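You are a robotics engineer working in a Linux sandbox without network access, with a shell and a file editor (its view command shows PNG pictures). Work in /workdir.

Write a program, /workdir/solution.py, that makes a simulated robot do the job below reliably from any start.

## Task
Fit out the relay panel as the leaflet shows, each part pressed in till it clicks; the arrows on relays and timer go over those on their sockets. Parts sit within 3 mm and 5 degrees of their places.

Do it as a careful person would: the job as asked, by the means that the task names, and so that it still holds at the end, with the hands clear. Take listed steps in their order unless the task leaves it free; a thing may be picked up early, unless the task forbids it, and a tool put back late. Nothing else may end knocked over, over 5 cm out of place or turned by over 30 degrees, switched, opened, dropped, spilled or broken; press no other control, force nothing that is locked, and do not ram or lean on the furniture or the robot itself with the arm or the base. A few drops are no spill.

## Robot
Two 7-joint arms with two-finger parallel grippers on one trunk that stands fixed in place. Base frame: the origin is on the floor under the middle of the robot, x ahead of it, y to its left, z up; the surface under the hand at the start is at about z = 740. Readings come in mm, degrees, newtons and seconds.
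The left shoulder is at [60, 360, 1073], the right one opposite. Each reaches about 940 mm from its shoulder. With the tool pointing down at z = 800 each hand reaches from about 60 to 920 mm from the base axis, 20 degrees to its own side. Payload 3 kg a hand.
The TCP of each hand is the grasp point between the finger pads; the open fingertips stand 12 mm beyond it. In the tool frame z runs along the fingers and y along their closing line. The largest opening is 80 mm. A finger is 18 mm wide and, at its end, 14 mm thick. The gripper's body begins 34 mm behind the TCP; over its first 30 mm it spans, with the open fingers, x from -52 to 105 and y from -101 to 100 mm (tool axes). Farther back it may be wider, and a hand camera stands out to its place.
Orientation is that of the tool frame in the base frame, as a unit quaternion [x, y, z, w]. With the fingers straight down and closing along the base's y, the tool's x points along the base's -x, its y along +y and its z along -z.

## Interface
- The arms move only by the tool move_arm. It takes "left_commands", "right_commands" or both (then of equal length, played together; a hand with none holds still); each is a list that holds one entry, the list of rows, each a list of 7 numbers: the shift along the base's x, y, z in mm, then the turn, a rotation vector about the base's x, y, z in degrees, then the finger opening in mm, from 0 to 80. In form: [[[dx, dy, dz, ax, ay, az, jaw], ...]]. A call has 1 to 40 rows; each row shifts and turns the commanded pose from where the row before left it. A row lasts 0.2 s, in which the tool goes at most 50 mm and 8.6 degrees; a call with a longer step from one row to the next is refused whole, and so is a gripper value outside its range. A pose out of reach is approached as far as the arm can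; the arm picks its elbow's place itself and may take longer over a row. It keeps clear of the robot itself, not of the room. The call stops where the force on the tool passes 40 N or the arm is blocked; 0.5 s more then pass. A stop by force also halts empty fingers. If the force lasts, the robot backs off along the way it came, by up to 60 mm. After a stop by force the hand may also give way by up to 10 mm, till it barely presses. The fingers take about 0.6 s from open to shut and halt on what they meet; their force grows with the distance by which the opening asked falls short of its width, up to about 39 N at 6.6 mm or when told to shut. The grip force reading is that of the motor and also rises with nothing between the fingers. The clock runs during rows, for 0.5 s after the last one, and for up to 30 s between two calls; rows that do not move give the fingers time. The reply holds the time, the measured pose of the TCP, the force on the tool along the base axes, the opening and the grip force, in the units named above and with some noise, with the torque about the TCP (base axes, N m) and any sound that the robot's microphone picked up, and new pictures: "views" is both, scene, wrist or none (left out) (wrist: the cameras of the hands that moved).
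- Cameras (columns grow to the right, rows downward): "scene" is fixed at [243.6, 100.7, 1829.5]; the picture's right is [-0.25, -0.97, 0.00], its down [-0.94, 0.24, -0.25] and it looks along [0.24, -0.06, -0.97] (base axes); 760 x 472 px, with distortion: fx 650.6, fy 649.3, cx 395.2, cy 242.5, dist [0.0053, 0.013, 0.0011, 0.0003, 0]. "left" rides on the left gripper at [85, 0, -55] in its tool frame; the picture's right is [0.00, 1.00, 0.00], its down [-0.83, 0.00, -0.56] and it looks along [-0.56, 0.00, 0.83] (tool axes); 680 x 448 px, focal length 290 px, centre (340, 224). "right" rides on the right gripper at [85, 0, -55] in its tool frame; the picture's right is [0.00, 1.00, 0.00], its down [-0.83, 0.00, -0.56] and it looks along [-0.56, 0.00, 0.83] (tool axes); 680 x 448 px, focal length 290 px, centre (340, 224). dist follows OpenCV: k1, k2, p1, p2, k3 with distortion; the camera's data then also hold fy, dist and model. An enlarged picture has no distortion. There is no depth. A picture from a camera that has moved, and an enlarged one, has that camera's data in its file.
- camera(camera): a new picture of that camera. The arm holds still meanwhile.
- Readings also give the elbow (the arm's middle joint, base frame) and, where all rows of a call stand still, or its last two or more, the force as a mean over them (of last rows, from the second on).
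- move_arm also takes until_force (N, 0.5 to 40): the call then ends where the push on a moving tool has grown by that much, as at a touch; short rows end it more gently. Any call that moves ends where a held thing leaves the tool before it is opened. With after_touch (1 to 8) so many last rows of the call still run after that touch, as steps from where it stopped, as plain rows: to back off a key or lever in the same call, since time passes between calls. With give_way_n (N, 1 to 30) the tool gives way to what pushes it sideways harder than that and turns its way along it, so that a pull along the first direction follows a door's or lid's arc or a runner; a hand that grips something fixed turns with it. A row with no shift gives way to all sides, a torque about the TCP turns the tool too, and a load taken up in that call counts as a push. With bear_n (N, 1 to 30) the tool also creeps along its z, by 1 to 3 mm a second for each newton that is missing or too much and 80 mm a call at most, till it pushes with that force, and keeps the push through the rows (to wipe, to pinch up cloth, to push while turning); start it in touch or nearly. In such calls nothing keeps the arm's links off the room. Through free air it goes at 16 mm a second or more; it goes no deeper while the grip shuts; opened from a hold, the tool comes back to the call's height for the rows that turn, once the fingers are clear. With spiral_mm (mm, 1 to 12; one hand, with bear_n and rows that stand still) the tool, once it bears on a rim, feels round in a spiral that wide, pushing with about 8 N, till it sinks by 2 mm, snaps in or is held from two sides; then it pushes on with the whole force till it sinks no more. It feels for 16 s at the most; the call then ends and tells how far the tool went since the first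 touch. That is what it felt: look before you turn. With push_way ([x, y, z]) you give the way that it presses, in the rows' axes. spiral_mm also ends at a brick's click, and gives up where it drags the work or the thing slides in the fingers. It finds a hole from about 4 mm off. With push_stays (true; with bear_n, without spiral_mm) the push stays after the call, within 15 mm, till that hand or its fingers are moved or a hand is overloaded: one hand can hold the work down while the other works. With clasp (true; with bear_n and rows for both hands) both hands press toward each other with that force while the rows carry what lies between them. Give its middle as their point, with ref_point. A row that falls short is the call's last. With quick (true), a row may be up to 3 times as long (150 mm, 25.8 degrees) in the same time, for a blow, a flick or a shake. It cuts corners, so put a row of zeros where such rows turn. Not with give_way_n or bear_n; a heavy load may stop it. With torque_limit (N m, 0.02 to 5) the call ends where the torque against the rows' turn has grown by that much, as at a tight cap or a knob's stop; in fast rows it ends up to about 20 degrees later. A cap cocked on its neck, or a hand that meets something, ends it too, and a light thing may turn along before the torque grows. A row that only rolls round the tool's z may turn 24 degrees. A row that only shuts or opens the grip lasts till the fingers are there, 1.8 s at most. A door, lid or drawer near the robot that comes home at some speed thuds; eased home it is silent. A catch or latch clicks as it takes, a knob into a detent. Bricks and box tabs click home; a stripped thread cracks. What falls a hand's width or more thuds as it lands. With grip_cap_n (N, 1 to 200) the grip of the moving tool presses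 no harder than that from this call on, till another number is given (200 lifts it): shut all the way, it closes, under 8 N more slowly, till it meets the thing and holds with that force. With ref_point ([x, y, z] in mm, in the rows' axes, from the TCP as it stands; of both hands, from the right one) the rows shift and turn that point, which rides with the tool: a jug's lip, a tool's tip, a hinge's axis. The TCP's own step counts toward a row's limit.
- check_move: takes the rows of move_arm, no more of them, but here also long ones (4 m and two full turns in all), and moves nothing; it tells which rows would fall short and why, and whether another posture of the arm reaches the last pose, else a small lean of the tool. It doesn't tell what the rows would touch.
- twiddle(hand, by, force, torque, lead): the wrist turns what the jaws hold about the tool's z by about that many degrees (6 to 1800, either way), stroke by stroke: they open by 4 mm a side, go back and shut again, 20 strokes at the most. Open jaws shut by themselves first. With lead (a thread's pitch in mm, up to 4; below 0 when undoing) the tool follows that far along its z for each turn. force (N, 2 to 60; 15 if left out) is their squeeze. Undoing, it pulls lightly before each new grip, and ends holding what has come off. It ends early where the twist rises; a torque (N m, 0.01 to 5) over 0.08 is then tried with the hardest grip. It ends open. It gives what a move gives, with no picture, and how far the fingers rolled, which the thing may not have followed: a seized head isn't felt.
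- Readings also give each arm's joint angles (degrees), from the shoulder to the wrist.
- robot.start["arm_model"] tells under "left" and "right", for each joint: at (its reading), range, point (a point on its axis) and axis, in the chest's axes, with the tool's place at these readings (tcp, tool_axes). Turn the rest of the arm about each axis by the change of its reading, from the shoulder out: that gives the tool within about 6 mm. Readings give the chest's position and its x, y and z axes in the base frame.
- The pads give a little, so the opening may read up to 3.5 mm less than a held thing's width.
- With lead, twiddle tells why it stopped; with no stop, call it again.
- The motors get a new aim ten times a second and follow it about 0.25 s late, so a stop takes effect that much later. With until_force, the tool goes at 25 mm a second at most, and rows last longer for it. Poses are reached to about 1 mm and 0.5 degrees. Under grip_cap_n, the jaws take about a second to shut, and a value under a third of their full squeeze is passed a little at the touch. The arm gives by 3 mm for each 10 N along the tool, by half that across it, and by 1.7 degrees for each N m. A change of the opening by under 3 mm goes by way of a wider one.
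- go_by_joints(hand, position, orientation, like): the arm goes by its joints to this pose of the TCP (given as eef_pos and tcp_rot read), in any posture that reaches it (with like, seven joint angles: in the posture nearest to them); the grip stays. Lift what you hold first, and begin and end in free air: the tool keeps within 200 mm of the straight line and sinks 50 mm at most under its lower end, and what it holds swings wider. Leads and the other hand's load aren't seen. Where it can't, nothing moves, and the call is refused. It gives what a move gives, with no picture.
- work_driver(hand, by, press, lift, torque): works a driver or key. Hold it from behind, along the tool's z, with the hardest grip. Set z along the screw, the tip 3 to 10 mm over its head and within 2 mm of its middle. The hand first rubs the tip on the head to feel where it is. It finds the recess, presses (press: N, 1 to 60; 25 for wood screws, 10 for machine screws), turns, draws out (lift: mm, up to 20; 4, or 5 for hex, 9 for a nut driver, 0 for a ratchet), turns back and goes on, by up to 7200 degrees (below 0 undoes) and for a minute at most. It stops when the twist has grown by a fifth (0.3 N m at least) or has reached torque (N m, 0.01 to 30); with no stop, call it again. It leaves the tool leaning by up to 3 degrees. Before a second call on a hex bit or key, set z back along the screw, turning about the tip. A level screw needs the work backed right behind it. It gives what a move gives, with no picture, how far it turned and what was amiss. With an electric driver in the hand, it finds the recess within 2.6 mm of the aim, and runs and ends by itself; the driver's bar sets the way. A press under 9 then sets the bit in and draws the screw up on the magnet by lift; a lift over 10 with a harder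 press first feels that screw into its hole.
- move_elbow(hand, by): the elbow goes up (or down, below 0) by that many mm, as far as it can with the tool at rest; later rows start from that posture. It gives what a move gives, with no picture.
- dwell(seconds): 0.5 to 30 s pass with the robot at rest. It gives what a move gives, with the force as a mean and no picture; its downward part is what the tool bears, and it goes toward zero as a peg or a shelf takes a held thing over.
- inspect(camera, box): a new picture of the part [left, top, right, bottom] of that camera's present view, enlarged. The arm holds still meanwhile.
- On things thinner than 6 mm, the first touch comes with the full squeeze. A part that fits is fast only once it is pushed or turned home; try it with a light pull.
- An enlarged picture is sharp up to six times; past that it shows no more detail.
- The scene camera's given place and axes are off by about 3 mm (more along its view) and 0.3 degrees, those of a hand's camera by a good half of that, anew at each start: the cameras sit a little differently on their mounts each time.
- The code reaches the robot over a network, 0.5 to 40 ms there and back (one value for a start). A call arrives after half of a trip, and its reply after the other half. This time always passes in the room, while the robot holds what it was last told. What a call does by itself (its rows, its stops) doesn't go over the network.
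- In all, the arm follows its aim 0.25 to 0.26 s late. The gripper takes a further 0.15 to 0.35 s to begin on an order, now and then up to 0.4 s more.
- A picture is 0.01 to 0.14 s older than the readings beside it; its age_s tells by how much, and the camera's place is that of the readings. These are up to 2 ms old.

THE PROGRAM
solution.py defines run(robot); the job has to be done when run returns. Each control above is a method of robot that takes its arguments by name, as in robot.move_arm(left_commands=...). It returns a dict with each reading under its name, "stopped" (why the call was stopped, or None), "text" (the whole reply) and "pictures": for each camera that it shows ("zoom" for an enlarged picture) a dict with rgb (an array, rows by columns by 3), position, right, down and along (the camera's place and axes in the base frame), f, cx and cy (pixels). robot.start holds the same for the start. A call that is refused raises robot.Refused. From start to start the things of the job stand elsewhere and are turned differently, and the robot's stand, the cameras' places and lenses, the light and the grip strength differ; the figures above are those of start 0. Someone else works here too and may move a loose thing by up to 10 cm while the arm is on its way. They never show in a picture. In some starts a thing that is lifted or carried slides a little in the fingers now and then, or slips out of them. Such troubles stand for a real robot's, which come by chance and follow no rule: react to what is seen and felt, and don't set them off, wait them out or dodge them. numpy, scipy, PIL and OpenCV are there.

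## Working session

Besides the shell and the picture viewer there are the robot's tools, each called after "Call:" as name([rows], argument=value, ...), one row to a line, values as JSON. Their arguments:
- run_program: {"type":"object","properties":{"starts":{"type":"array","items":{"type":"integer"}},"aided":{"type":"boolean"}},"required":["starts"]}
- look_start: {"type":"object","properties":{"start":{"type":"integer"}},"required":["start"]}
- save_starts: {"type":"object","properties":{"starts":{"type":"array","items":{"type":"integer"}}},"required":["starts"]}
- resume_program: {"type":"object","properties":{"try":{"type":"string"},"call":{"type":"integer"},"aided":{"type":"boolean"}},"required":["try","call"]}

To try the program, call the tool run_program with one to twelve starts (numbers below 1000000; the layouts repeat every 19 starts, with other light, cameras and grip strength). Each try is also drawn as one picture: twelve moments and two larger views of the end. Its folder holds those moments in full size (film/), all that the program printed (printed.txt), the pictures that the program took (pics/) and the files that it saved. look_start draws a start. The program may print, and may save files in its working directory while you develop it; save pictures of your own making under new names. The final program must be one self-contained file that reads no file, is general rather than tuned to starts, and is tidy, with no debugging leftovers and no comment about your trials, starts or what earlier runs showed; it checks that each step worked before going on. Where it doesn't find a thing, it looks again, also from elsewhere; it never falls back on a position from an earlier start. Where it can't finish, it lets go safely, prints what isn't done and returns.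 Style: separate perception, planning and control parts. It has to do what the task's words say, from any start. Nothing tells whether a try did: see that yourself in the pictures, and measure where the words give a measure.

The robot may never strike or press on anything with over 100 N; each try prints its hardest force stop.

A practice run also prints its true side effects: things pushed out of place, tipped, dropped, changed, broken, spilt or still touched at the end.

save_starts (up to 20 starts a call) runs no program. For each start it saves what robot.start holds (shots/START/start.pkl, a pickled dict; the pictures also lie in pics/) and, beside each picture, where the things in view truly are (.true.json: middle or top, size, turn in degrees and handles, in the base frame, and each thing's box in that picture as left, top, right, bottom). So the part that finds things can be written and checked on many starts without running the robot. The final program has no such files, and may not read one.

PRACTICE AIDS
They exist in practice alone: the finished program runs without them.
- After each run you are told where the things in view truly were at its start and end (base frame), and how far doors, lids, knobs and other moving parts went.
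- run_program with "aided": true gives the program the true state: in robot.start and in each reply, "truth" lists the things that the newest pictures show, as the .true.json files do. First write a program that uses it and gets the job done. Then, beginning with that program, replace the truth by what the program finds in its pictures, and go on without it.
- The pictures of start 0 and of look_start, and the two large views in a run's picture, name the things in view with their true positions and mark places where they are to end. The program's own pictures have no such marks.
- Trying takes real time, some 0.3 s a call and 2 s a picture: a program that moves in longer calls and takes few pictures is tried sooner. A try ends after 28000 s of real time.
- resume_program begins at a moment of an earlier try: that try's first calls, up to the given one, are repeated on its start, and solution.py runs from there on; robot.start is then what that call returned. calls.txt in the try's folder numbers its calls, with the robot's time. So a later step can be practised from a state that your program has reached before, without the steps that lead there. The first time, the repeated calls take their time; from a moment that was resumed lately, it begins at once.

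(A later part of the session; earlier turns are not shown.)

```bash
cd /workdir; cat src/p3a_view.py src/p3b_search.py src/p3c_edges.py
```

```text
# ======================================================================================
# Perception: pictures
# ======================================================================================

HAND_CAMERA = np.array([[0.0, -0.8267, -0.5626, 85.0],
                        [1.0, 0.0, 0.0, 0.0],
                        [0.0, -0.5626, 0.8267, -55.0],
                        [0.0, 0.0, 0.0, 1.0]])

# Each hue as a stretch in the plane of log(red / green) and log(blue / green), less the mat's.
HUES = {MAT: [(0, 0), (0.08, 0.02)], GREY: [(0.24, 0.14), (0.33, 0.06)],
        WOOD: [(0.39, -0.08), (0.42, -0.13)], RED: [(0.75, 0.06), (1.6, 0.05)],
        ORANGE: [(0.76, -0.25), (1.05, -0.95)], AMBER: [(0.5, -0.32), (0.75, -1.6)],
        BLUE: [(0.1, 0.42), (-0.4, 0.75)], GREEN: [(-0.2, -0.3), (-1.1, -0.6)]}
HUE_STEP, HUE_CELLS = 0.02, 200


def hue_chart():
    """The nearest hue for each cell of that plane."""
    steps = (np.arange(HUE_CELLS) - HUE_CELLS // 2 + 0.5) * HUE_STEP
    cells, distances = grid(steps, steps), []
    for start, end in np.array(list(HUES.values())):
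        along = np.clip((cells - start) @ (end - start) / np.sum((end - start) ** 2), 0, 1)
        distances.append(np.linalg.norm(cells - start - along[:, None] * (end - start), axis=1))
    return np.array(list(HUES), np.uint8)[np.argmin(distances, axis=0)].reshape(HUE_CELLS, HUE_CELLS)


HUE_CHART = hue_chart()


def mat_tone(pictures):
    """The colour of the table's green mat in one camera's pictures, as logarithms."""
    tones = np.log(np.concatenate([p["rgb"][::5, ::5].reshape(-1, 3) for p in pictures]) + 4.0)
    red, green, blue = tones.T
    greenish = tones[(green - red > 0.14) & (green - blue > 0.0) & (green > 3.7)]
    if len(greenish) < 0.02 * len(tones):
        raise Trouble("the table is not in view")
    return np.median(greenish - greenish[:, 1:2], axis=0) + np.median(greenish[:, 1])


def colour_labels(rgb, tone):
    red, green, blue = cv2.split(np.log(cv2.GaussianBlur(rgb, (0, 0), 0.7) + 4) - tone.astype(np.float32))
    rows, columns = (np.clip((channel - green) / HUE_STEP + HUE_CELLS // 2, 0, HUE_CELLS - 1).astype(int)
                     for channel in (red, blue))
    labels = HUE_CHART[rows, columns]
    light = np.maximum(green, np.maximum(red - 0.3, blue - 0.12))
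    labels[(labels == GREY) & (blue - red > -0.125) & (light > -0.8) & (light < 0.15)] = SMOKY
    labels[(labels == GREY) & (light > 0.0)] = WHITE
    labels[(labels == WOOD) & (light < -0.25)] = BROWN
    dull = (labels == GREY) | (labels == BROWN) | (labels == MAT)
    labels[dull & (light < np.where(labels == GREY, -0.8, -1.1)) | (light < -1.7)] = DARK
    return labels


def sample(image, u, v):
    """Values of an image between its pixels; u and v are arrays of two dimensions."""
    return cv2.remap(image, u.astype(np.float32), v.astype(np.float32), cv2.INTER_LINEAR,
                     borderMode=cv2.BORDER_REPLICATE)


def screened(points, eye, things):
    """Which points lie behind one of the things."""
    result = np.zeros(len(points), bool)
    for thing in things:
        back = inverse(thing.pose)
        result |= hidden(thing.kind.bulk, carry(back, points), carry(back, eye))
    return result


class View:
    """A hand camera's picture, with where the camera and the fingers were."""

    def __init__(self, picture, opening, tone, mount=np.eye(4)):
        rgb = np.asarray(picture["rgb"], np.float32)
        self.size = np.array(rgb.shape[1::-1])
        self.focal = float(picture["f"])
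        self.centre = np.array([picture["cx"], picture["cy"]]) - 0.5
        axes = np.array([picture["right"], picture["down"], picture["along"]]).T
        self.nominal = shift(*picture["position"])
        self.nominal[:3, :3] = Rotation.from_matrix(axes).as_matrix()
        self.pose = self.nominal @ mount
        self.tool = self.nominal @ inverse(HAND_CAMERA)
        self.fingers = finger_blocks(opening)
        self.shades = np.log(cv2.GaussianBlur(rgb, (0, 0), 1.0) + 25)
        self.labels = colour_labels(rgb, tone)
        for solid in self.fingers:
            self.labels[self.silhouette(solid, self.tool, 2.0)] = UNKNOWN
        self.labels[[0, -1]] = self.labels[:, [0, -1]] = UNKNOWN

    @property
    def eye(self):
        return self.pose[:3, 3]

    def project(self, points):
        """Pixels and depths of points of the base frame."""
        local = (points - self.eye) @ self.pose[:3, :3]
        depth = np.maximum(local[..., 2], 1.0)
        return self.centre + self.focal * local[..., :2] / depth[..., None], depth

    def on_table(self, pixels):
        """Where the rays through pixels meet the table's plane."""
        rays = np.c_[(pixels - self.centre) / self.focal, np.ones(len(pixels))] @ self.pose[:3, :3].T
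        return self.eye + rays * ((TABLE - self.eye[2]) / np.minimum(rays[:, 2], -1e-3))[:, None]

    def contains(self, pixels, border=0.0):
        return np.all((pixels >= border) & (pixels <= self.size - 1 - border), axis=-1)

    def look_up(self, image, pixels):
        columns, rows = (np.clip(pixels[..., k] + 0.5, 0, self.size[k] - 1).astype(np.int32) for k in (0, 1))
        return image[rows, columns]

    def silhouette(self, solid, pose, margin):
        """The rows and columns of the pixels that a solid covers, with a margin in mm."""
        pixels, depth = self.project(carry(pose, solid.corners))
        rim = margin * self.focal / max(np.median(depth), 60.0)
        low, high = (np.clip(edge, 0, self.size).astype(int)
                     for edge in (pixels.min(axis=0) - rim, pixels.max(axis=0) + rim + 1))
        canvas = np.zeros((high - low)[::-1], np.uint8)
        if canvas.size:
            hull = cv2.convexHull(np.clip(np.rint(pixels - low), -3e4, 3e4).astype(np.int32))
            cv2.fillConvexPoly(canvas, hull, 1)
            cv2.polylines(canvas, [hull], True, 1, max(1, round(2 * rim)))
        rows, columns = np.nonzero(canvas)
        return rows + low[1], columns + low[0]

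    def blocked(self, points, things):
        """Which points lie behind a finger or one of the things."""
        back = inverse(self.tool)
        return hidden(self.fingers, carry(back, points), carry(back, self.eye)) | screened(points, self.eye, things)
# ======================================================================================
# Perception: rough poses from colours
# ======================================================================================

class Plan:
    """A grid over the table's plane."""

    LOW, HIGH = np.array([150.0, -810.0]), np.array([1200.0, 810.0])

    def __init__(self, cell):
        self.cell = cell
        self.shape = tuple(np.ceil((self.HIGH - self.LOW) / cell).astype(int))

    def index(self, points):
        return tuple(np.clip((points[..., k] - self.LOW[k]) / self.cell + 0.5, 0, self.shape[k] - 1).astype(np.int32)
                     for k in (0, 1))

    def place(self, index):
        return self.LOW + self.cell * np.asarray(index)

    def filled(self, outline):
        canvas = np.zeros(self.shape, np.uint8)
        return cv2.fillConvexPoly(canvas, np.stack(self.index(outline)[::-1], 1), 1)

    def spread(self, view, image, height):
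        """An image of a view as it falls on the level plane at this height."""
        corner = np.r_[self.LOW, height] - view.eye
        to_camera = view.pose[:3, :3].T @ np.c_[self.cell * Y, self.cell * X, corner]
        lens = np.array([[view.focal, 0, view.centre[0]], [0, view.focal, view.centre[1]], [0, 0, 1]])
        return cv2.warpPerspective(image, lens @ to_camera, self.shape[::-1], flags=cv2.WARP_INVERSE_MAP)


SURVEY_PLAN = Plan(3.0)
FARTHEST_PART = 1000.0  # no hand could fetch one from beyond this x


def table_outline(views):
    """The convex outline of the green mat."""
    green, other = (sum(SURVEY_PLAN.spread(view, test(view.labels).astype(np.float32), TABLE) for view in views)
                    for test in (lambda labels: labels == MAT, lambda labels: labels > MAT))
    mat = cv2.morphologyEx((green > 0.5 * other + 0.5).astype(np.uint8), cv2.MORPH_OPEN, np.ones((5, 5)))
    count, patches, stats, _ = cv2.connectedComponentsWithStats(mat)
    if count < 2:
        raise Trouble("the table is not in view")
    areas = stats[1:, cv2.CC_STAT_AREA]
    cells = np.argwhere(np.isin(patches, 1 + np.flatnonzero(areas > 0.1 * areas.max())))
    return SURVEY_PLAN.place(cv2.convexHull(cells.astype(np.int32))[:, 0])


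class Evidence:
    """What some views say of one kind of thing, once the known things are explained away."""

    def __init__(self, kind, views, known, table=None):
        self.kind, self.views, self.known = kind, views, list(known)
        self.table = np.ones(SURVEY_PLAN.shape, np.uint8) if table is None else SURVEY_PLAN.filled(table)
        self.chance = np.random.default_rng(len(views))
        self.labels = [view.labels.copy() for view in views]
        for view, labels in zip(views, self.labels):
            pixels = grid(*(np.arange(2, size, 4) for size in view.size[::-1]))[:, ::-1]
            beyond = 1 - self.table[SURVEY_PLAN.index(view.on_table(pixels))].reshape(-1, (view.size[0] + 1) // 4)
            beyond = cv2.dilate(cv2.resize(beyond, tuple(view.size)), np.ones((5, 5)))
            labels[beyond > 0] = UNKNOWN
        for thing in known:
            self.explain(thing)

    def explain(self, thing):
        for solid in thing.kind.bulk:
            if not thing.kind.flat:
                covered = np.array(LABELS) > WOOD
                covered[[RED, BLUE, GREEN]] = thing.kind.liked[[RED, BLUE, GREEN]]
            else:
                covered = ((TIMBER if solid.colour is None else solid.colour) > 0) & self.kind.liked
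            if covered.any():
                for view, labels in zip(self.views, self.labels):
                    where = view.silhouette(solid, thing.pose, 2.0)
                    labels[where] = np.where(covered[labels[where]], UNKNOWN, labels[where])

    def seed(self, tried):
        """The place, apart from those tried, where the kind's colour gathers most; None if none."""
        heights = np.array([8.0, 20.0, 32.0, 46.0, 62.0] if self.kind.holds else [12.0])
        blur = 3.0 if self.kind is FUSE else min(0.3 * self.kind.radius, 50.0)
        key = np.maximum(self.kind.key / self.kind.key.max(), -0.3 * (self.kind is not FUSE))
        images = [np.dstack([key[labels], labels != UNKNOWN]).astype(np.float32) for labels in self.labels]
        layers = []
        for height in heights:
            total = np.zeros((*SURVEY_PLAN.shape, 2), np.float32)
            for view, image in zip(self.views, images):
                total += SURVEY_PLAN.spread(view, image, TABLE + height)
            layers.append(cv2.GaussianBlur(total[..., 0] / (total[..., 1] + 1), (0, 0), blur / SURVEY_PLAN.cell))
        strength = np.max(layers, axis=0) * self.table
        strength[round((FARTHEST_PART - Plan.LOW[0]) / SURVEY_PLAN.cell):] *= not self.kind.holds
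        for place in tried:
            cv2.circle(strength, np.array(SURVEY_PLAN.index(place))[::-1], int((15 + 2 * blur) / SURVEY_PLAN.cell), 0, -1)
        if strength.max() < 0.04:
            return None
        peak = np.unravel_index(np.argmax(strength), strength.shape)
        return np.r_[SURVEY_PLAN.place(peak), TABLE + heights[np.argmax([layer[peak] for layer in layers])]]

    def weigh(self, poses):
        """For each pose, the area that agrees with it less the area that does not, and the area seen."""
        coat, poses = self.kind.coat, np.asarray(poses)
        rotations, origins = poses[:, :3, :3], poses[:, :3, 3]
        patch, lever = np.arange(len(coat.points)), np.sum(coat.normals * coat.points, axis=1)
        agreed, seen = np.zeros(len(poses)), np.zeros(len(poses))
        for view, labels in zip(self.views, self.labels):
            middle, distance = view.project(origins.mean(axis=0))
            if not view.contains(middle, -view.focal * self.kind.radius / distance):
                continue
            eyes = np.einsum("nji,nj->ni", rotations, view.eye - origins).astype(np.float32)
            axes = (view.pose[:3, :3].T @ rotations).astype(np.float32)
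            x, y, depth = np.moveaxis(axes @ coat.points.T - axes @ eyes[:, :, None], 1, 0)
            depth = np.maximum(depth, 20)
            found = view.look_up(labels, np.stack([x, y], -1) * (view.focal / depth)[..., None] + view.centre)
            area = np.maximum(eyes @ coat.normals.T - lever, 0) * (found != UNKNOWN) / (x * x + y * y + depth * depth) ** 1.5
            area *= np.sum((origins.mean(axis=0) - view.eye) ** 2)
            agreed += np.sum(area * coat.colours[patch, found], axis=1)
            seen += area @ coat.colours.max(axis=1)
        return agreed, seen

    def shows(self, pose):
        """Whether the views would show enough of the thing at this pose to judge by."""
        return self.weigh([pose])[1][0] > 0.6 * self.kind.radius ** 2

    def agreement(self, pose):
        """From -1 to 1: how well the colours bear a pose out; near 0 where little of it shows."""
        agreed, seen = self.weigh([pose])
        return agreed[0] / (seen[0] + 0.1 * self.kind.radius ** 2)

    def climb(self, poses, spread, rounds=12, tries=12):
        """The best pose reached from any of these by random steps that shrink."""
        poses = np.array(poses)
        for size in np.geomspace(1.0, 0.12, rounds):
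            shape = len(poses), tries, 6
            steps = size * np.array(spread) * self.chance.normal(size=shape) * (self.chance.random(shape) < 0.6)
            steps[:, 0] = 0
            trials = np.repeat(poses[:, None], tries, axis=1)
            turns = Rotation.from_rotvec(steps[..., 3:].reshape(-1, 3), degrees=True).as_matrix()
            trials[..., :3, :3] = turns.reshape(-1, tries, 3, 3) @ trials[..., :3, :3]
            trials[..., :3, 3] += steps[..., :3]
            merits = self.weigh(trials.reshape(-1, 4, 4))[0].reshape(-1, tries)
            order = np.argsort(-merits.max(axis=1))[:max(3, int(0.75 * len(poses)))]
            poses = trials[order, merits[order].argmax(axis=1)]
        return poses[0]

    def search(self, seed, rest):
        """The pose near a seed that the colours favour for a thing that rests in this way."""
        kind = self.kind
        stride, rise = 0.2 * kind.radius, 4.0 * bool(kind.holds)
        floors = [TABLE, TABLE + 10, TABLE + 25] if kind.holds else [TABLE]
        starts = [shift(*seed[:2], floor + kind.height_at_rest(rest)) @ turn(Z, yaw) @ rest
                  for floor in floors for yaw in kind.yaws]
        middle = self.climb(starts[::5], [stride, stride, rise, 0, 0, 20], 6)[:3, 3]
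        starts = np.array([placed(start, middle) for start in starts[:len(kind.yaws)]])
        starts = starts[np.argsort(-self.weigh(starts)[0])[:12]]
        return self.climb(starts, [stride / 2, stride / 2, rise, 0, 0, 8])
# ======================================================================================
# Perception: fine poses from edges
# ======================================================================================

class EdgeMatch:
    """The edges that a view shows near those of a shape at a given pose."""

    CANDIDATES = 4

    def __init__(self, view, shape, pose, reach, others=()):
        self.view = view
        index = np.flatnonzero(shape.seen_from(carry(inverse(pose), view.eye)))
        points = carry(pose, shape.points[index])
        usable = view.contains(view.project(points)[0], 4) & ~view.blocked(points, others)
        self.index, points = index[usable], points[usable]
        self.points = shape.points[self.index]
        self.pixels, depth = view.project(points)
        self.scale = view.focal / depth
        tangents = view.project(points + shape.tangents[self.index] @ pose[:3, :3].T)[0] - self.pixels
        self.across = unit(tangents) @ [[0, 1], [-1, 0]]
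        self.weights = shape.weights[self.index] * np.linalg.norm(tangents, axis=1) / self.scale
        self.offsets = self.strengths = np.zeros((len(points), self.CANDIDATES))
        if len(points):
            self.search(int(np.ceil(reach * np.median(self.scale))) + 3, shape.edge[self.index])

    def search(self, half, edge):
        """Keeps the strongest steps of colour on a line across each sample."""
        line = self.pixels[:, None] + np.arange(-half, half + 1)[:, None] * self.across[:, None]
        profile = sample(self.view.shades, line[..., 0], line[..., 1])
        slope = profile[:, 2:] - profile[:, :-2]
        same_edge = (edge[1:] == edge[:-1])[:, None, None]
        previous = np.r_[slope[:1], np.where(same_edge, slope[:-1], slope[1:])]
        following = np.r_[np.where(same_edge, slope[1:], slope[:-1]), slope[-1:]]
        step = np.linalg.norm(0.5 * slope + 0.25 * (previous + following), axis=2)
        before, middle, after = step[:, :-2], step[:, 1:-1], step[:, 2:]
        peaks = np.where((middle > before) & (middle >= after), middle, 0)
        places = np.arange(2 - half, half - 1) + 0.5 * (after - before) / np.maximum(
            2 * middle - before - after, 1e-6) * (peaks > 0)
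        best = np.argsort(-peaks, axis=1)[:, :self.CANDIDATES]
        peaks = np.take_along_axis(peaks, best, 1)
        self.offsets = np.take_along_axis(places, best, 1)
        self.strengths = peaks ** 2 / (peaks ** 2 + 0.1 ** 2)

    def displacement(self, pose):
        """How far, in pixels, the samples lie across their edges with the shape at this pose."""
        return np.sum((self.view.project(carry(pose, self.points))[0] - self.pixels) * self.across, 1)

    def pull(self, displacement, width):
        """The shift in mm that the picture asks of each sample, and how well it is supported."""
        misses = self.offsets - displacement[:, None]
        spread = np.maximum(width * self.scale, 0.8)[:, None]
        affinity = self.strengths * np.exp(-0.5 * (misses / spread) ** 2)
        total = affinity.sum(axis=1)
        return (affinity * misses).sum(axis=1) / (total + 1e-9) / self.scale, total / (total + 0.25)


def align(matches, arrange, stiffness, widths, slack=None):
    """Finds the parameters for which the edges agree; arrange(parameters) gives the shape's pose.

    Each parameter is drawn toward slack (zero if left out) with its stiffness.
    """
    count = len(stiffness)
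    slack = np.zeros(count) if slack is None else slack
    columns = []
    for nudge in 0.05 * np.eye(count):
        pose = arrange(nudge)
        columns.append([match.displacement(pose) / 0.05 for match in matches])
    jacobians = [np.stack(column, 1) for column in zip(*columns)]
    parameters = np.zeros(count)
    for width in np.repeat(widths, 3):
        normal, right = np.diag(stiffness), stiffness * (slack - parameters)
        for match, jacobian in zip(matches, jacobians):
            wanted, support = match.pull(jacobian @ parameters, width)
            metric = jacobian / match.scale[:, None]
            weighted = metric * (support * match.weights)[:, None]
            normal, right = normal + weighted.T @ metric, right + weighted.T @ wanted
        parameters = parameters + np.linalg.solve(normal, right)
    return parameters


def edge_support(matches, pose, width=0.4):
    """The share of the shape's visible edges that the pictures confirm."""
    found = sum(np.sum(m.pull(m.displacement(pose), width)[1] * m.weights) for m in matches)
    return found / (0.8 * sum(m.weights.sum() for m in matches) + 4.0)


FREE = np.eye(6)
ON_TABLE, UP_OR_DOWN = FREE[[0, 1, 5]], FREE[[2]]


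def fit_edges(views, shape, pose, reach=3.0, freedom=FREE, others=(), stiffness=0.02):
    """Refines a pose along the given steps (rows of freedom). Gives it and its edge support."""
    start = pose
    while True:
        matches = [EdgeMatch(view, shape, pose, 1.5 * reach, others) for view in views]
        widths = np.maximum(reach * np.array([0.6, 0.42, 0.3]), 0.25)
        slack = np.linalg.pinv(freedom.T) @ step_between(pose, start)
        change = align(matches, lambda p, pose=pose: stepped(pose, p @ freedom),
                       np.full(len(freedom), stiffness), widths, slack)
        pose = stepped(pose, change @ freedom)
        if reach < 1.0:
            return pose, edge_support(matches, pose)
        reach *= 0.5


def fit_mount(views, shape, pose, others=()):
    """Finds how the camera sits on its mount from views of a shape that lies on the table."""
    mount = np.eye(4)
    for reach in (5.0, 3.0, 1.5, 0.8):
        def arrange(parameters, mount=mount, pose=pose):
            for view in views:
                view.pose = view.nominal @ stepped(mount, parameters[:6])
            return stepped(pose, parameters[6:] @ ON_TABLE)

        matches = [EdgeMatch(view, shape, arrange(np.zeros(9)), 1.5 * reach, others) for view in views]
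        slack = np.r_[step_between(mount, np.eye(4)), np.zeros(3)]
        change = align(matches, arrange, np.array([0.3] * 3 + [30.0] * 3 + [0.01] * 3),
                       np.maximum(reach * np.array([0.6, 0.42, 0.3]), 0.25), slack)
        mount, pose = stepped(mount, change[:6]), arrange(change)
    return mount, pose, edge_support(matches, pose)
```

```bash
cd /workdir; cat src/p3d_find.py src/p3e_world.py src/p4a_reach.py src/p4b_room.py
```

```text
# ======================================================================================
# Perception: finding things
# ======================================================================================

@dataclass
class Sighting:
    thing: Thing
    colours: float  # agreement of the colours
    edges: float  # support by the edges

    @property
    def convincing(self):
        """Good enough for a thing that was searched for."""
        return self.colours > 0.15 and self.edges > 0.4 and self.colours + self.edges > 0.85

    @property
    def borne_out(self):
        """Good enough for a thing that was expected there."""
        return self.convincing or self.edges > 0.8 or (self.edges > 0.65 and self.colours > -0.2)


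def tidied(kind, pose):
    """The pose with a slight lean taken out, and a round fuse rolled so that its z is up."""
    if kind is FUSE and abs(pose[2, 0]) < 0.95:
        pose = pose @ turn(X, heading([pose[2, 2], -pose[2, 1]]))
    return levelled(pose) if gap_between(pose, levelled(pose))[1] < 2.5 else pose


def plausibility(thing, known):
    """A bonus for a part that rests on something, and a smaller one if it is the right way up."""
    points = carry(thing.pose, thing.kind.skin)
    ground = np.max([np.full(len(points), TABLE)] + [t.top_at(points) for t in known if t.kind.flat], axis=0)
    gaps = points[:, 2] - ground
    afloat, sunk = gaps.min(), -np.percentile(gaps, 3)
    misfit = np.clip(max(afloat, sunk) - 2.5, 0, 6) + 2 * max(TABLE - 5 - points[:, 2].min(), 0)
    return 0.06 * thing.pose[2, 2] - 0.04 * misfit


def refine(evidence, pose, reach=3.0, freedom=None):
    """Fits the edges of the evidence's kind near a pose."""
    kind = evidence.kind
    if freedom is None:
        freedom = FREE if kind.holds else ON_TABLE
    views = [view for view in evidence.views
             if view.contains(view.project(pose[:3, 3])[0], 0 if kind.holds else -150)]
    screens = [thing for thing in evidence.known if not thing.kind.flat or thing.kind is PANEL and kind.holds]
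    pose, support = fit_edges(views, kind.shape, pose, reach, freedom, screens)
    return Sighting(Thing(kind, tidied(kind, pose)), evidence.agreement(pose), support)


def examine(evidence, seed, restarts=0):
    """The best fit near a seed, among all the ways that the thing may lie."""
    def favoured(poses, within):
        values = [evidence.agreement(pose) for pose in poses]
        return [pose for pose, value in zip(poses, values) if value >= max(values) - within]

    def merit(sighting):
        return sighting.colours + 1.5 * sighting.edges + plausibility(sighting.thing, evidence.known)

    def or_lookalike(sighting):
        pose = sighting.thing.pose
        variants = [evidence.climb([pose @ t], np.full(6, 2.0), 6) for t in kind.lookalikes[1:]]
        return max([sighting] + [refine(evidence, p, 4.0) for p in favoured([pose] + variants, 0.3)], key=merit)

    def jolted(pose):
        lookalike = kind.lookalikes[chance.integers(len(kind.lookalikes))]
        return stepped(pose @ lookalike, chance.normal(size=6) * [3, 3, 4, 2, 2, 2])

    def tumbled(pose):
        starts = [stepped(pose, np.r_[0, 0, 0, way]) for way in Rotation.random(8, chance).as_rotvec(degrees=True)]
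        return evidence.climb(starts, [5, 5, 5, 20, 20, 20], 16)

    kind, chance = evidence.kind, evidence.chance
    level = [evidence.search(seed, rest) for rest in kind.rests]
    if not kind.holds:
        poses = favoured([level[0] @ lookalike for lookalike in kind.lookalikes], 0.3)
        return max((refine(evidence, pose, 6.0) for pose in poses), key=lambda s: s.colours + s.edges)
    leaning = [evidence.climb([pose] * 4, [3, 3, 3, 10, 10, 6]) for pose in favoured(level, 0.25)]
    poses = level[:1] + favoured(level + leaning, 0.15)
    best = or_lookalike(max((refine(evidence, pose, 4.0) for pose in poses), key=merit))
    for attempt in range(restarts):
        if best.edges > 0.84 - 0.1 * attempt / restarts or best.colours < -0.15:
            break
        rival = refine(evidence, (tumbled if attempt % 4 else jolted)(best.thing.pose), 5.5)
        if merit(rival) > merit(best) + 0.02:
            best = or_lookalike(rival)
    return best


def find(kinds, count, views, known, table):
    """Up to count further things that the views show, and the doubtful sightings beside them.

    The kinds are alternatives of one colour.
    """
    evidences = [Evidence(kind, views, known, table) for kind in kinds if count]
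    found, doubtful, tried = [], [], []
    while len(found) < count and len(tried) < count + 3:
        seed = evidences[0].seed(tried)
        if seed is None:
            break
        tried.append(seed)
        sighting = max((examine(evidence, seed) for evidence in evidences), key=lambda s: s.edges)
        (found if sighting.convincing else doubtful).append(sighting)
        for evidence in evidences if sighting.convincing else []:
            evidence.explain(sighting.thing)
    return found, doubtful
# ======================================================================================
# Perception: what is believed to lie where
# ======================================================================================

SCENERY = [([LEAFLET], 1), ([PANEL], 1), (BOARDS, 2)]
INVENTORY = SCENERY + [([COVER], 1), ([TIMER], 1), ([RELAY], 3), ([GREEN_PLUG], 1), ([ORANGE_PLUG], 1),
                       ([FUSE], 3)]


class World:
    """The things on the table, and which of them sit in their slots."""

    def __init__(self):
        self.table, self.things, self.seated = None, [], {}
        self.doubts = []  # what might be parts that are lacking
        self.mishaps = []  # tool poses at which a pick went wrong

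    @property
    def panel(self):
        return next(thing for thing in self.things if thing.kind is PANEL)

    def apart_from(self, *some):
        return [thing for thing in self.things if thing not in some]

    def loose(self):
        return [thing for thing in self.apart_from(*self.seated.values()) if thing.kind.holds]

    def lacking(self, kinds):
        """How many things of these kinds are yet to be found."""
        count = sum(number for alike, number in INVENTORY if alike[0] in kinds)
        return count - sum(thing.kind in kinds for thing in self.things)

    def complete(self):
        return not any(self.lacking(kinds) for kinds, _ in INVENTORY)

    def evidence(self, thing, views):
        return Evidence(thing.kind, views, self.apart_from(thing), self.table)

    def set_pose(self, thing, pose):
        if thing.kind is PANEL:
            for part in self.seated.values():
                part.pose = pose @ inverse(thing.pose) @ part.pose
        thing.pose = pose

    def update(self, views, inventory=INVENTORY):
        """Fits the known things anew, forgets the parts that are gone and looks for what is lacking."""
        self.doubts = []
        for kinds, _ in inventory:
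            gone = []
            for thing in self.apart_from(*self.seated.values()):
                if thing.kind in kinds and (evidence := self.evidence(thing, views)).shows(thing.pose):
                    sighting = refine(evidence, thing.pose)
                    if sighting.borne_out:
                        self.set_pose(thing, sighting.thing.pose)
                    else:
                        gone.append(thing)
            wanted = self.lacking(kinds) + len(gone)
            found, doubtful = find(kinds, wanted, views, self.apart_from(*gone), self.table)
            self.doubts += [s.thing for s in doubtful if s.thing.kind.holds and (s.colours > 0 or s.borne_out)]
            for sighting in found:
                same = [thing for thing in gone if thing.kind is sighting.thing.kind]
                if same:
                    self.set_pose(same[0], sighting.thing.pose)
                    gone.remove(same[0])
                elif self.lacking(kinds):
                    self.things.append(sighting.thing)
            self.things = self.apart_from(*(thing for thing in gone if thing.kind.holds))

    def refit_panel(self, views, *in_front):
        """Fits the panel anew from close by; tells whether it is there."""
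        panel = self.panel
        pose, support = fit_edges(views, PANEL.shape, panel.pose, 3.0, ON_TABLE,
                                  [thing for thing in self.things if not thing.kind.flat] + list(in_front))
        if support > 0.5:
            self.set_pose(panel, pose)
        return support > 0.5

    def refit_boards(self, views, place):
        """Fits the boards near a place anew from close views of it."""
        for board in self.things:
            if board.kind in BOARDS and np.linalg.norm(board.position - place) < 170:
                screens = [thing for thing in self.things if not thing.kind.flat]
                pose, support = fit_edges(views, board.kind.shape, board.pose, 3.0, ON_TABLE, screens, 0.3)
                if support > 0.55:
                    board.pose = pose

    def seat_for(self, pose, slot):
        """Of the poses in which a part is home in this slot, the one turned most like the given one."""
        seats = [self.panel.pose @ slot.seat @ symmetry for symmetry in slot.kind.symmetries]
        return min(seats, key=lambda seat: gap_between(seat, pose)[1])

    def in_slot(self, pose, slot, height=2.0):
        """Whether a part at this pose is in the slot, and no higher over its seat than this."""
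        step = step_between(self.seat_for(pose, slot), pose)
        return np.linalg.norm(step[:2]) < 2.5 and abs(step[2]) < height and np.linalg.norm(step[3:]) < 4

    def seat(self, part, slot):
        part.pose, self.seated[slot] = self.seat_for(part.pose, slot), part

    def disturbed(self, views, place):
        """Whether the views show that a loose part near this place is no longer where it was."""
        near = [part for part in self.loose() if np.linalg.norm(part.position - place) < 160]
        evidences = [self.evidence(part, views) for part in near]
        return any(evidence.shows(part.pose) and evidence.agreement(part.pose) < 0.0
                   for part, evidence in zip(near, evidences))


def fit_in_hand(views, kind, pose):
    """Finds how a part sits between the pads, where it can slide and swing about their line."""
    def attempt(slip, reach, ways=4):
        start = stepped(pose, slip @ freedom)
        fitted, support = fit_edges(views, kind.shape, start, reach, freedom[:ways])
        return Sighting(Thing(kind, fitted), evidence.agreement(fitted), support)

    def merit(sighting):
        return sighting.colours + 1.5 * sighting.edges

    axes = views[0].tool[:3, :3].T
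    freedom = np.block([[axes, np.zeros((3, 3))], [np.zeros(3), axes[1]]])
    evidence = Evidence(kind, views, [])
    best = max((attempt(np.zeros(4), reach) for reach in (2.0, 4.0)), key=merit)
    for size in (1, 2, 3):
        if best.edges < 0.72:
            slips = size * np.array([3.5, 0, 3.5, 9]) * evidence.chance.normal(size=(12, 4))
            best = max([best] + [attempt(slip, 5.0) for slip in slips], key=merit)
    unswung = attempt(np.r_[axes @ (best.thing.position - pose[:3, 3]), 0], 2.0, 3)
    slight = gap_between(best.thing.pose, pose)[1] < 3.5 and unswung.edges > best.edges - 0.05
    return unswung if slight else best
# ======================================================================================
# Planning: what an arm can reach
# ======================================================================================

DOWN = turn(Y, 180)
UPPER_ARM, FOREARM, FOREARM_CRANK = 326.6, 392.8, 12.1
WRIST_OFFSET, WRIST_TO_TCP = 88.0, 207.0
SPAN_RANGE = (222.0, 708.0)
ROLL_RANGE = (-180.0, 105.0)  # beyond it the elbow swings out
ROW_SHIFT, ROW_TURN = 46.0, 8.2
STAGE_ROWS, STAGE_LEAN = 7, 18.0


def tool_pose(position, yaw=0.0, tilt=0.0):
    """Fingers down; at yaw 0 the camera is on the robot's side, and tilt raises it."""
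    return shift(*position) @ turn(Z, yaw) @ turn(Y, tilt) @ DOWN


def raised(pose, height):
    return shift(z=height) @ pose


def backed(tools, distance):
    """Tool poses drawn back upward, within the plane between their fingers."""
    across, result = tools[..., :3, 1], tools.copy()
    result[..., :3, 3] += distance * unit(Z - across * across[..., 2:])
    return result


@dataclass
class Posture:
    wrist: np.ndarray  # its centre
    span: np.ndarray  # from the shoulder to there
    forearm: np.ndarray  # its direction
    hinge: np.ndarray  # the axis about which the wrist bends
    bend: np.ndarray
    roll: np.ndarray


class Reach:
    """Closed-form model of one arm with its elbow up. It takes one tool pose or many."""

    def __init__(self, side, chest):
        self.sign = 1 if side == "right" else -1
        self.shoulder = np.add(chest, [60, -360 * self.sign, 0])
        self.wall = -np.inf  # the y of the wall at the table's right end
        self.least_bend = 12 if side == "right" else -5  # a straight wrist swings the elbow out

    def posture(self, tool):
        along = tool[..., :3, 2]
        knuckle = tool[..., :3, 3] - WRIST_TO_TCP * along
        radial = unit((knuckle - self.shoulder) * [1, 1, 0])
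        away = unit(np.cross(np.cross(radial, Z), along))
        forearm = radial - 0.7 * Z
        for _ in range(4):
            outward = forearm - along * dot(forearm, along)[..., None]
            outward = unit(outward + away * np.maximum(0.35 - dot(outward, away), 0)[..., None])
            wrist = knuckle - WRIST_OFFSET * outward
            span = np.linalg.norm(wrist - self.shoulder, axis=-1)
            line = unit(wrist - self.shoulder)
            cosine = (span ** 2 + FOREARM ** 2 - UPPER_ARM ** 2) / (2 * span * FOREARM)
            dip = np.arccos(np.clip(cosine, -1, 1))[..., None] + np.radians(FOREARM_CRANK)
            forearm = line * np.cos(dip) + unit(line * line[..., 2:] - Z) * np.sin(dip)
        roll = self.sign * heading([-dot(outward, tool[..., :3, 0]), dot(outward, tool[..., :3, 1])])
        middle = np.mean(ROLL_RANGE)
        bend = heading([dot(forearm, along), dot(forearm, outward)])
        return Posture(wrist, span, forearm, np.cross(outward, along), bend, middle + wrap(roll - middle))

    def joints(self, tool, elbow):
        """The joint angles of that posture, given the elbow's."""
        arm = self.posture(tool)
        level = unit(np.cross(Z, arm.wrist - self.shoulder))
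        twist = heading([arm.hinge @ level, arm.hinge @ np.cross(arm.forearm, level)])
        return [self.sign * heading(arm.wrist - self.shoulder), angle_between(arm.forearm, Z) - elbow, 0.0,
                elbow, self.sign * twist, arm.bend, arm.roll]

    def margin(self, tool):
        """Room left to the nearest limit, roughly in mm or degrees; below 0 is out of reach."""
        arm = self.posture(tool)
        sideways = np.abs(heading((arm.wrist - self.shoulder).T))
        return np.min([arm.span - SPAN_RANGE[0], SPAN_RANGE[1] - arm.span,
                       arm.roll - ROLL_RANGE[0], ROLL_RANGE[1] - arm.roll,
                       2 * (arm.bend - self.least_bend), 150 - arm.bend, 2 * (70 - sideways),
                       arm.wrist[..., 2] - TABLE - 130, arm.wrist[..., 1] - self.wall - 130], axis=0)

    def ease(self, places):
        """The same for the distance alone, with the fingers straight down at each of some places."""
        tools = np.tile(DOWN, (len(places), 1, 1))
        tools[:, :3, 3] = places
        span = self.posture(tools).span
        return np.minimum(span - SPAN_RANGE[0], SPAN_RANGE[1] - span)

    def yaw_and_lean(self, tool):
        """The tool's yaw, unwound as the wrist's roll demands, and its lean as a rotation vector."""
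        rotation = Rotation.from_matrix((tool @ DOWN)[:3, :3])
        _, _, z, w = rotation.as_quat()
        yaw = 2 * heading([w, z])
        lean = (Rotation.from_rotvec(-yaw * Z, degrees=True) * rotation).as_rotvec(degrees=True)
        expected = heading(tool[:3, 3] - self.shoulder) - self.sign * self.posture(tool).roll
        return expected + wrap(yaw - expected), lean

    def course(self, start, end):
        """The straight way between two poses: the pose at any share of it, and its length in rows."""
        def at(share):
            return (shift(*(start[:3, 3] + share * travel)) @ turn(Z, yaw_a + share * (yaw_b - yaw_a))
                    @ turn(lean_a + share * (lean_b - lean_a)) @ DOWN)

        (yaw_a, lean_a), (yaw_b, lean_b) = self.yaw_and_lean(start), self.yaw_and_lean(end)
        travel = end[:3, 3] - start[:3, 3]
        swing = abs(yaw_b - yaw_a) + np.linalg.norm(lean_b - lean_a)
        return at, max(np.linalg.norm(travel) / ROW_SHIFT, swing / ROW_TURN)

    def line(self, start, end, slowness=1.0):
        """Poses a row apart, easing in and out, on the way from start (left out) to end."""
        at, rows = self.course(start, end)
        weights = np.r_[0.4, np.ones(int(np.ceil(slowness * rows))), 0.4, 0.1] if rows > 0.15 else np.ones(1)
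        return [at(share) for share in np.cumsum(weights) / weights.sum()]

    def stages(self, start, end):
        """Stops on that way, so near together that the elbow cannot stray far between them."""
        at, rows = self.course(start, end)
        axes = np.array([at(share)[:3, 2] for share in np.linspace(0, 1, 9)])
        count = int(max(rows / STAGE_ROWS, angle_between(axes[1:], axes[:-1]).sum() / STAGE_LEAN)) + 1
        return [at(share) for share in np.arange(1, count + 1) / count]

    def upright(self, tool):
        """The tool pose without its lean."""
        return tool_pose(tool[:3, 3], self.yaw_and_lean(tool)[0])

    def path(self, corners):
        """The rows through several poses."""
        return [pose for start, end in zip(corners, corners[1:]) for pose in self.line(start, end)]
# ======================================================================================
# Planning: free room, routes and places to look from
# ======================================================================================

def outside_points(solids, spacing):
    """Points on the edges and faces of some solids, without those buried among them."""
    points = np.concatenate([Shape(solids, 0.7 * spacing).points]
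                            + [np.r_[solid.corners, solid.patches(spacing)[0]] for solid in solids])
    return points[~np.any([solid.holds(points, -0.5) for solid in solids], axis=0)]


@functools.lru_cache(maxsize=None)
def finger_points(opening, closed=None):
    return outside_points(finger_blocks(opening, closed), 5.0)


BODY_POINTS = outside_points(GRIPPER_BODY, 15.0)
OPEN = 80.0
TRAVEL_LEVEL = TABLE + 72  # above any part that may have been moved into the way


class Terrain:
    """The heights of the things on the table and of what stands round it."""

    PLAN = Plan(1.5)

    def __init__(self, things, table):
        plan, self.table, self.grown = self.PLAN, table, {}
        self.heights = np.full(plan.shape, TABLE, np.float32)
        for thing in things:
            corners = carry(thing.pose, thing.kind.corners)
            rows, columns = (np.arange(k.min(), k.max() + 1) for k in plan.index(corners))
            cells = grid(rows, columns)
            where = tuple(cells.T)
            self.heights[where] = np.maximum(self.heights[where], thing.top_at(plan.place(cells)))
        (_, right), (far, left) = plan.index(table.min(axis=0) - 12), plan.index(table.max(axis=0) + 12)
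        self.heights[:, left:] = TABLE + 120
        self.heights[:, :right] = self.heights[far:] = np.inf

    def room(self, poses, points, margin):
        """For each pose, how high the lowest of its points is over what lies within the margin."""
        if margin not in self.grown:
            size = 2 * round(margin / self.PLAN.cell) + 1
            self.grown[margin] = cv2.dilate(self.heights, cv2.getStructuringElement(cv2.MORPH_ELLIPSE, (size, size)))
        poses, result = np.asarray(poses, np.float32).reshape(-1, 4, 4), [np.zeros(0)]
        points = points.T.astype(np.float32)
        for first in range(0, len(poses), 200):
            some = poses[first:first + 200]
            world = np.moveaxis(some[:, :3, :3] @ points + some[:, :3, 3:], 1, 2)
            result.append(np.min(world[..., 2] - self.grown[margin][self.PLAN.index(world)], axis=1))
        return np.concatenate(result)

    def level_ground(self):
        """Places on the table and its boards, the free level room round each and the way to the edge."""
        heights, kernel = self.heights[::2, ::2], np.ones((3, 3), np.uint8)
        plan = Plan(2 * self.PLAN.cell)
        level = (heights < TABLE + 12) & (cv2.erode(heights, kernel) > cv2.dilate(heights, kernel) - 1)
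        free, inland = (plan.cell * cv2.distanceTransform(area, cv2.DIST_L2, 5)
                        for area in (level.astype(np.uint8), plan.filled(self.table)))
        cells = 3 * np.argwhere((level & (inland > 55))[::3, ::3])
        where = tuple(cells.T)
        return np.c_[plan.place(cells), heights[where]], free[where], inland[where]


def ramp(reach, terrain, start, above, ahead, points):
    """Corners by which a load moves off low, where it has not far to fall, and climbs as it goes."""
    at, _ = reach.course(above, ahead)
    run = np.linalg.norm((ahead - above)[:2, 3])
    for rise, length in itertools.product((0, 15, 30), (150, 100, 50)):
        if run > 1.6 * length and start[2, 3] + rise < above[2, 3] - 10:
            low = raised(start, rise)
            corners = [low, at(length / run)]
            rows = np.array([low] + reach.line(*corners, 4.0))
            if terrain.room(rows, points, 9).min() > 8 and reach.margin(rows).min() > min(0, reach.margin(start) - 3):
                return corners
    return [above]


def route(reach, terrain, start, goal, opening, load=np.zeros((0, 3))):
    """Corners of a way up, across and down on which the hand and its load (points) stay clear."""
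    points = np.r_[BODY_POINTS, finger_points(round(opening)), load]
    middle = tool_pose([520, 0.6 * reach.shoulder[1], 0], heading([460, -0.4 * reach.shoulder[1]]))
    upright = [reach.upright(start), reach.upright(goal)]
    halfway = [placed(pose, (start[:3, 3] + goal[:3, 3]) / 2) for pose in upright]
    for detour in ([], upright, halfway, [middle]):
        for level in np.arange(TRAVEL_LEVEL, 1140, 15):
            across = [raised(pose, max(level - carry(pose, points)[:, 2].min(), 0))
                      for pose in [start] + detour + [goal]]
            rows = np.array(across[:1] + reach.path(across))
            if (reach.margin(rows).min() > min(-9, reach.margin(start) - 9)
                    and terrain.room(rows, points, 18).min() > 18):
                climb = ramp(reach, terrain, start, *across[:2], points) if len(load) else across[:1]
                corners = [start] + climb + across[1:] + [goal]
                return [b for a, b in zip(corners, corners[1:]) if sum(gap_between(a, b)) > 0.01] or [goal]
    raise Trouble("no free way for the hand")


# A wish for a view: the hand's yaw from the arm's line and its tilt, then how far the camera is
# behind, beside and above what it looks at.
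CLOSE_VIEWS = [(0, 0, 90, 110, 200), (0, 0, 90, -110, 200), (0, 0, 40, 0, 200)]
OTHER_VIEWS = [(-70, 0, 110, 0, 190), (0, 25, -10, 0, 200), (100, 0, 110, 0, 190)]
WIDE_VIEWS = [(0, 15, 70, 130, 300), (0, 15, 70, -130, 300), (0, 25, -50, 0, 300), (0, 5, 190, 0, 300)]
MOUNT_VIEWS = [(-70, 0, 125, 0, 220), (0, 25, 15, 0, 210), (0, -12, 195, 0, 230), (80, 0, 105, 0, 190),
               (140, 0, 125, 0, 220)]


def viewpoints(reach, terrain, screens, target, wishes):
    """Tool poses, as near to the wishes as can be, from which the camera sees the target."""
    def candidates(wish):
        for yaw, tilt, back, side, up in wish + changes:
            yaw = bearing + reach.sign * yaw
            eye = carry(shift(*target) @ turn(Z, yaw), [-back, side, up])
            tool = tool_pose([0, 0, 0], yaw, tilt)
            tool = shift(*(eye - carry(tool, HAND_CAMERA[:3, 3]))) @ tool
            x, y, depth = carry(inverse(tool @ HAND_CAMERA), target)
            if (abs(x) < 0.65 * depth and -0.55 * depth < y < 0.12 * depth and reach.margin(tool) > 4
                    and all(np.linalg.norm(eye - carry(other, HAND_CAMERA[:3, 3])) > 50 for other in chosen)
                    and terrain.room(tool, points, 18)[0] > 22):
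                yield tool, eye

    changes = np.random.default_rng(0).normal(size=(240, 5)) * [35, 10, 70, 70, 40]
    changes *= np.linspace(0, 1.5, len(changes))[:, None]
    changes[:, 4] = np.abs(changes[:, 4])
    bearing = heading(target - reach.shoulder)
    points, chosen = np.r_[BODY_POINTS, finger_points(OPEN)], []
    for wish in wishes:
        clear = (tool for tool, eye in candidates(wish) if not screened(target[None] + 5 * Z, eye, screens)[0])
        chosen += itertools.islice(itertools.chain(clear, (tool for tool, _ in candidates(wish))), 1)
    return chosen
```

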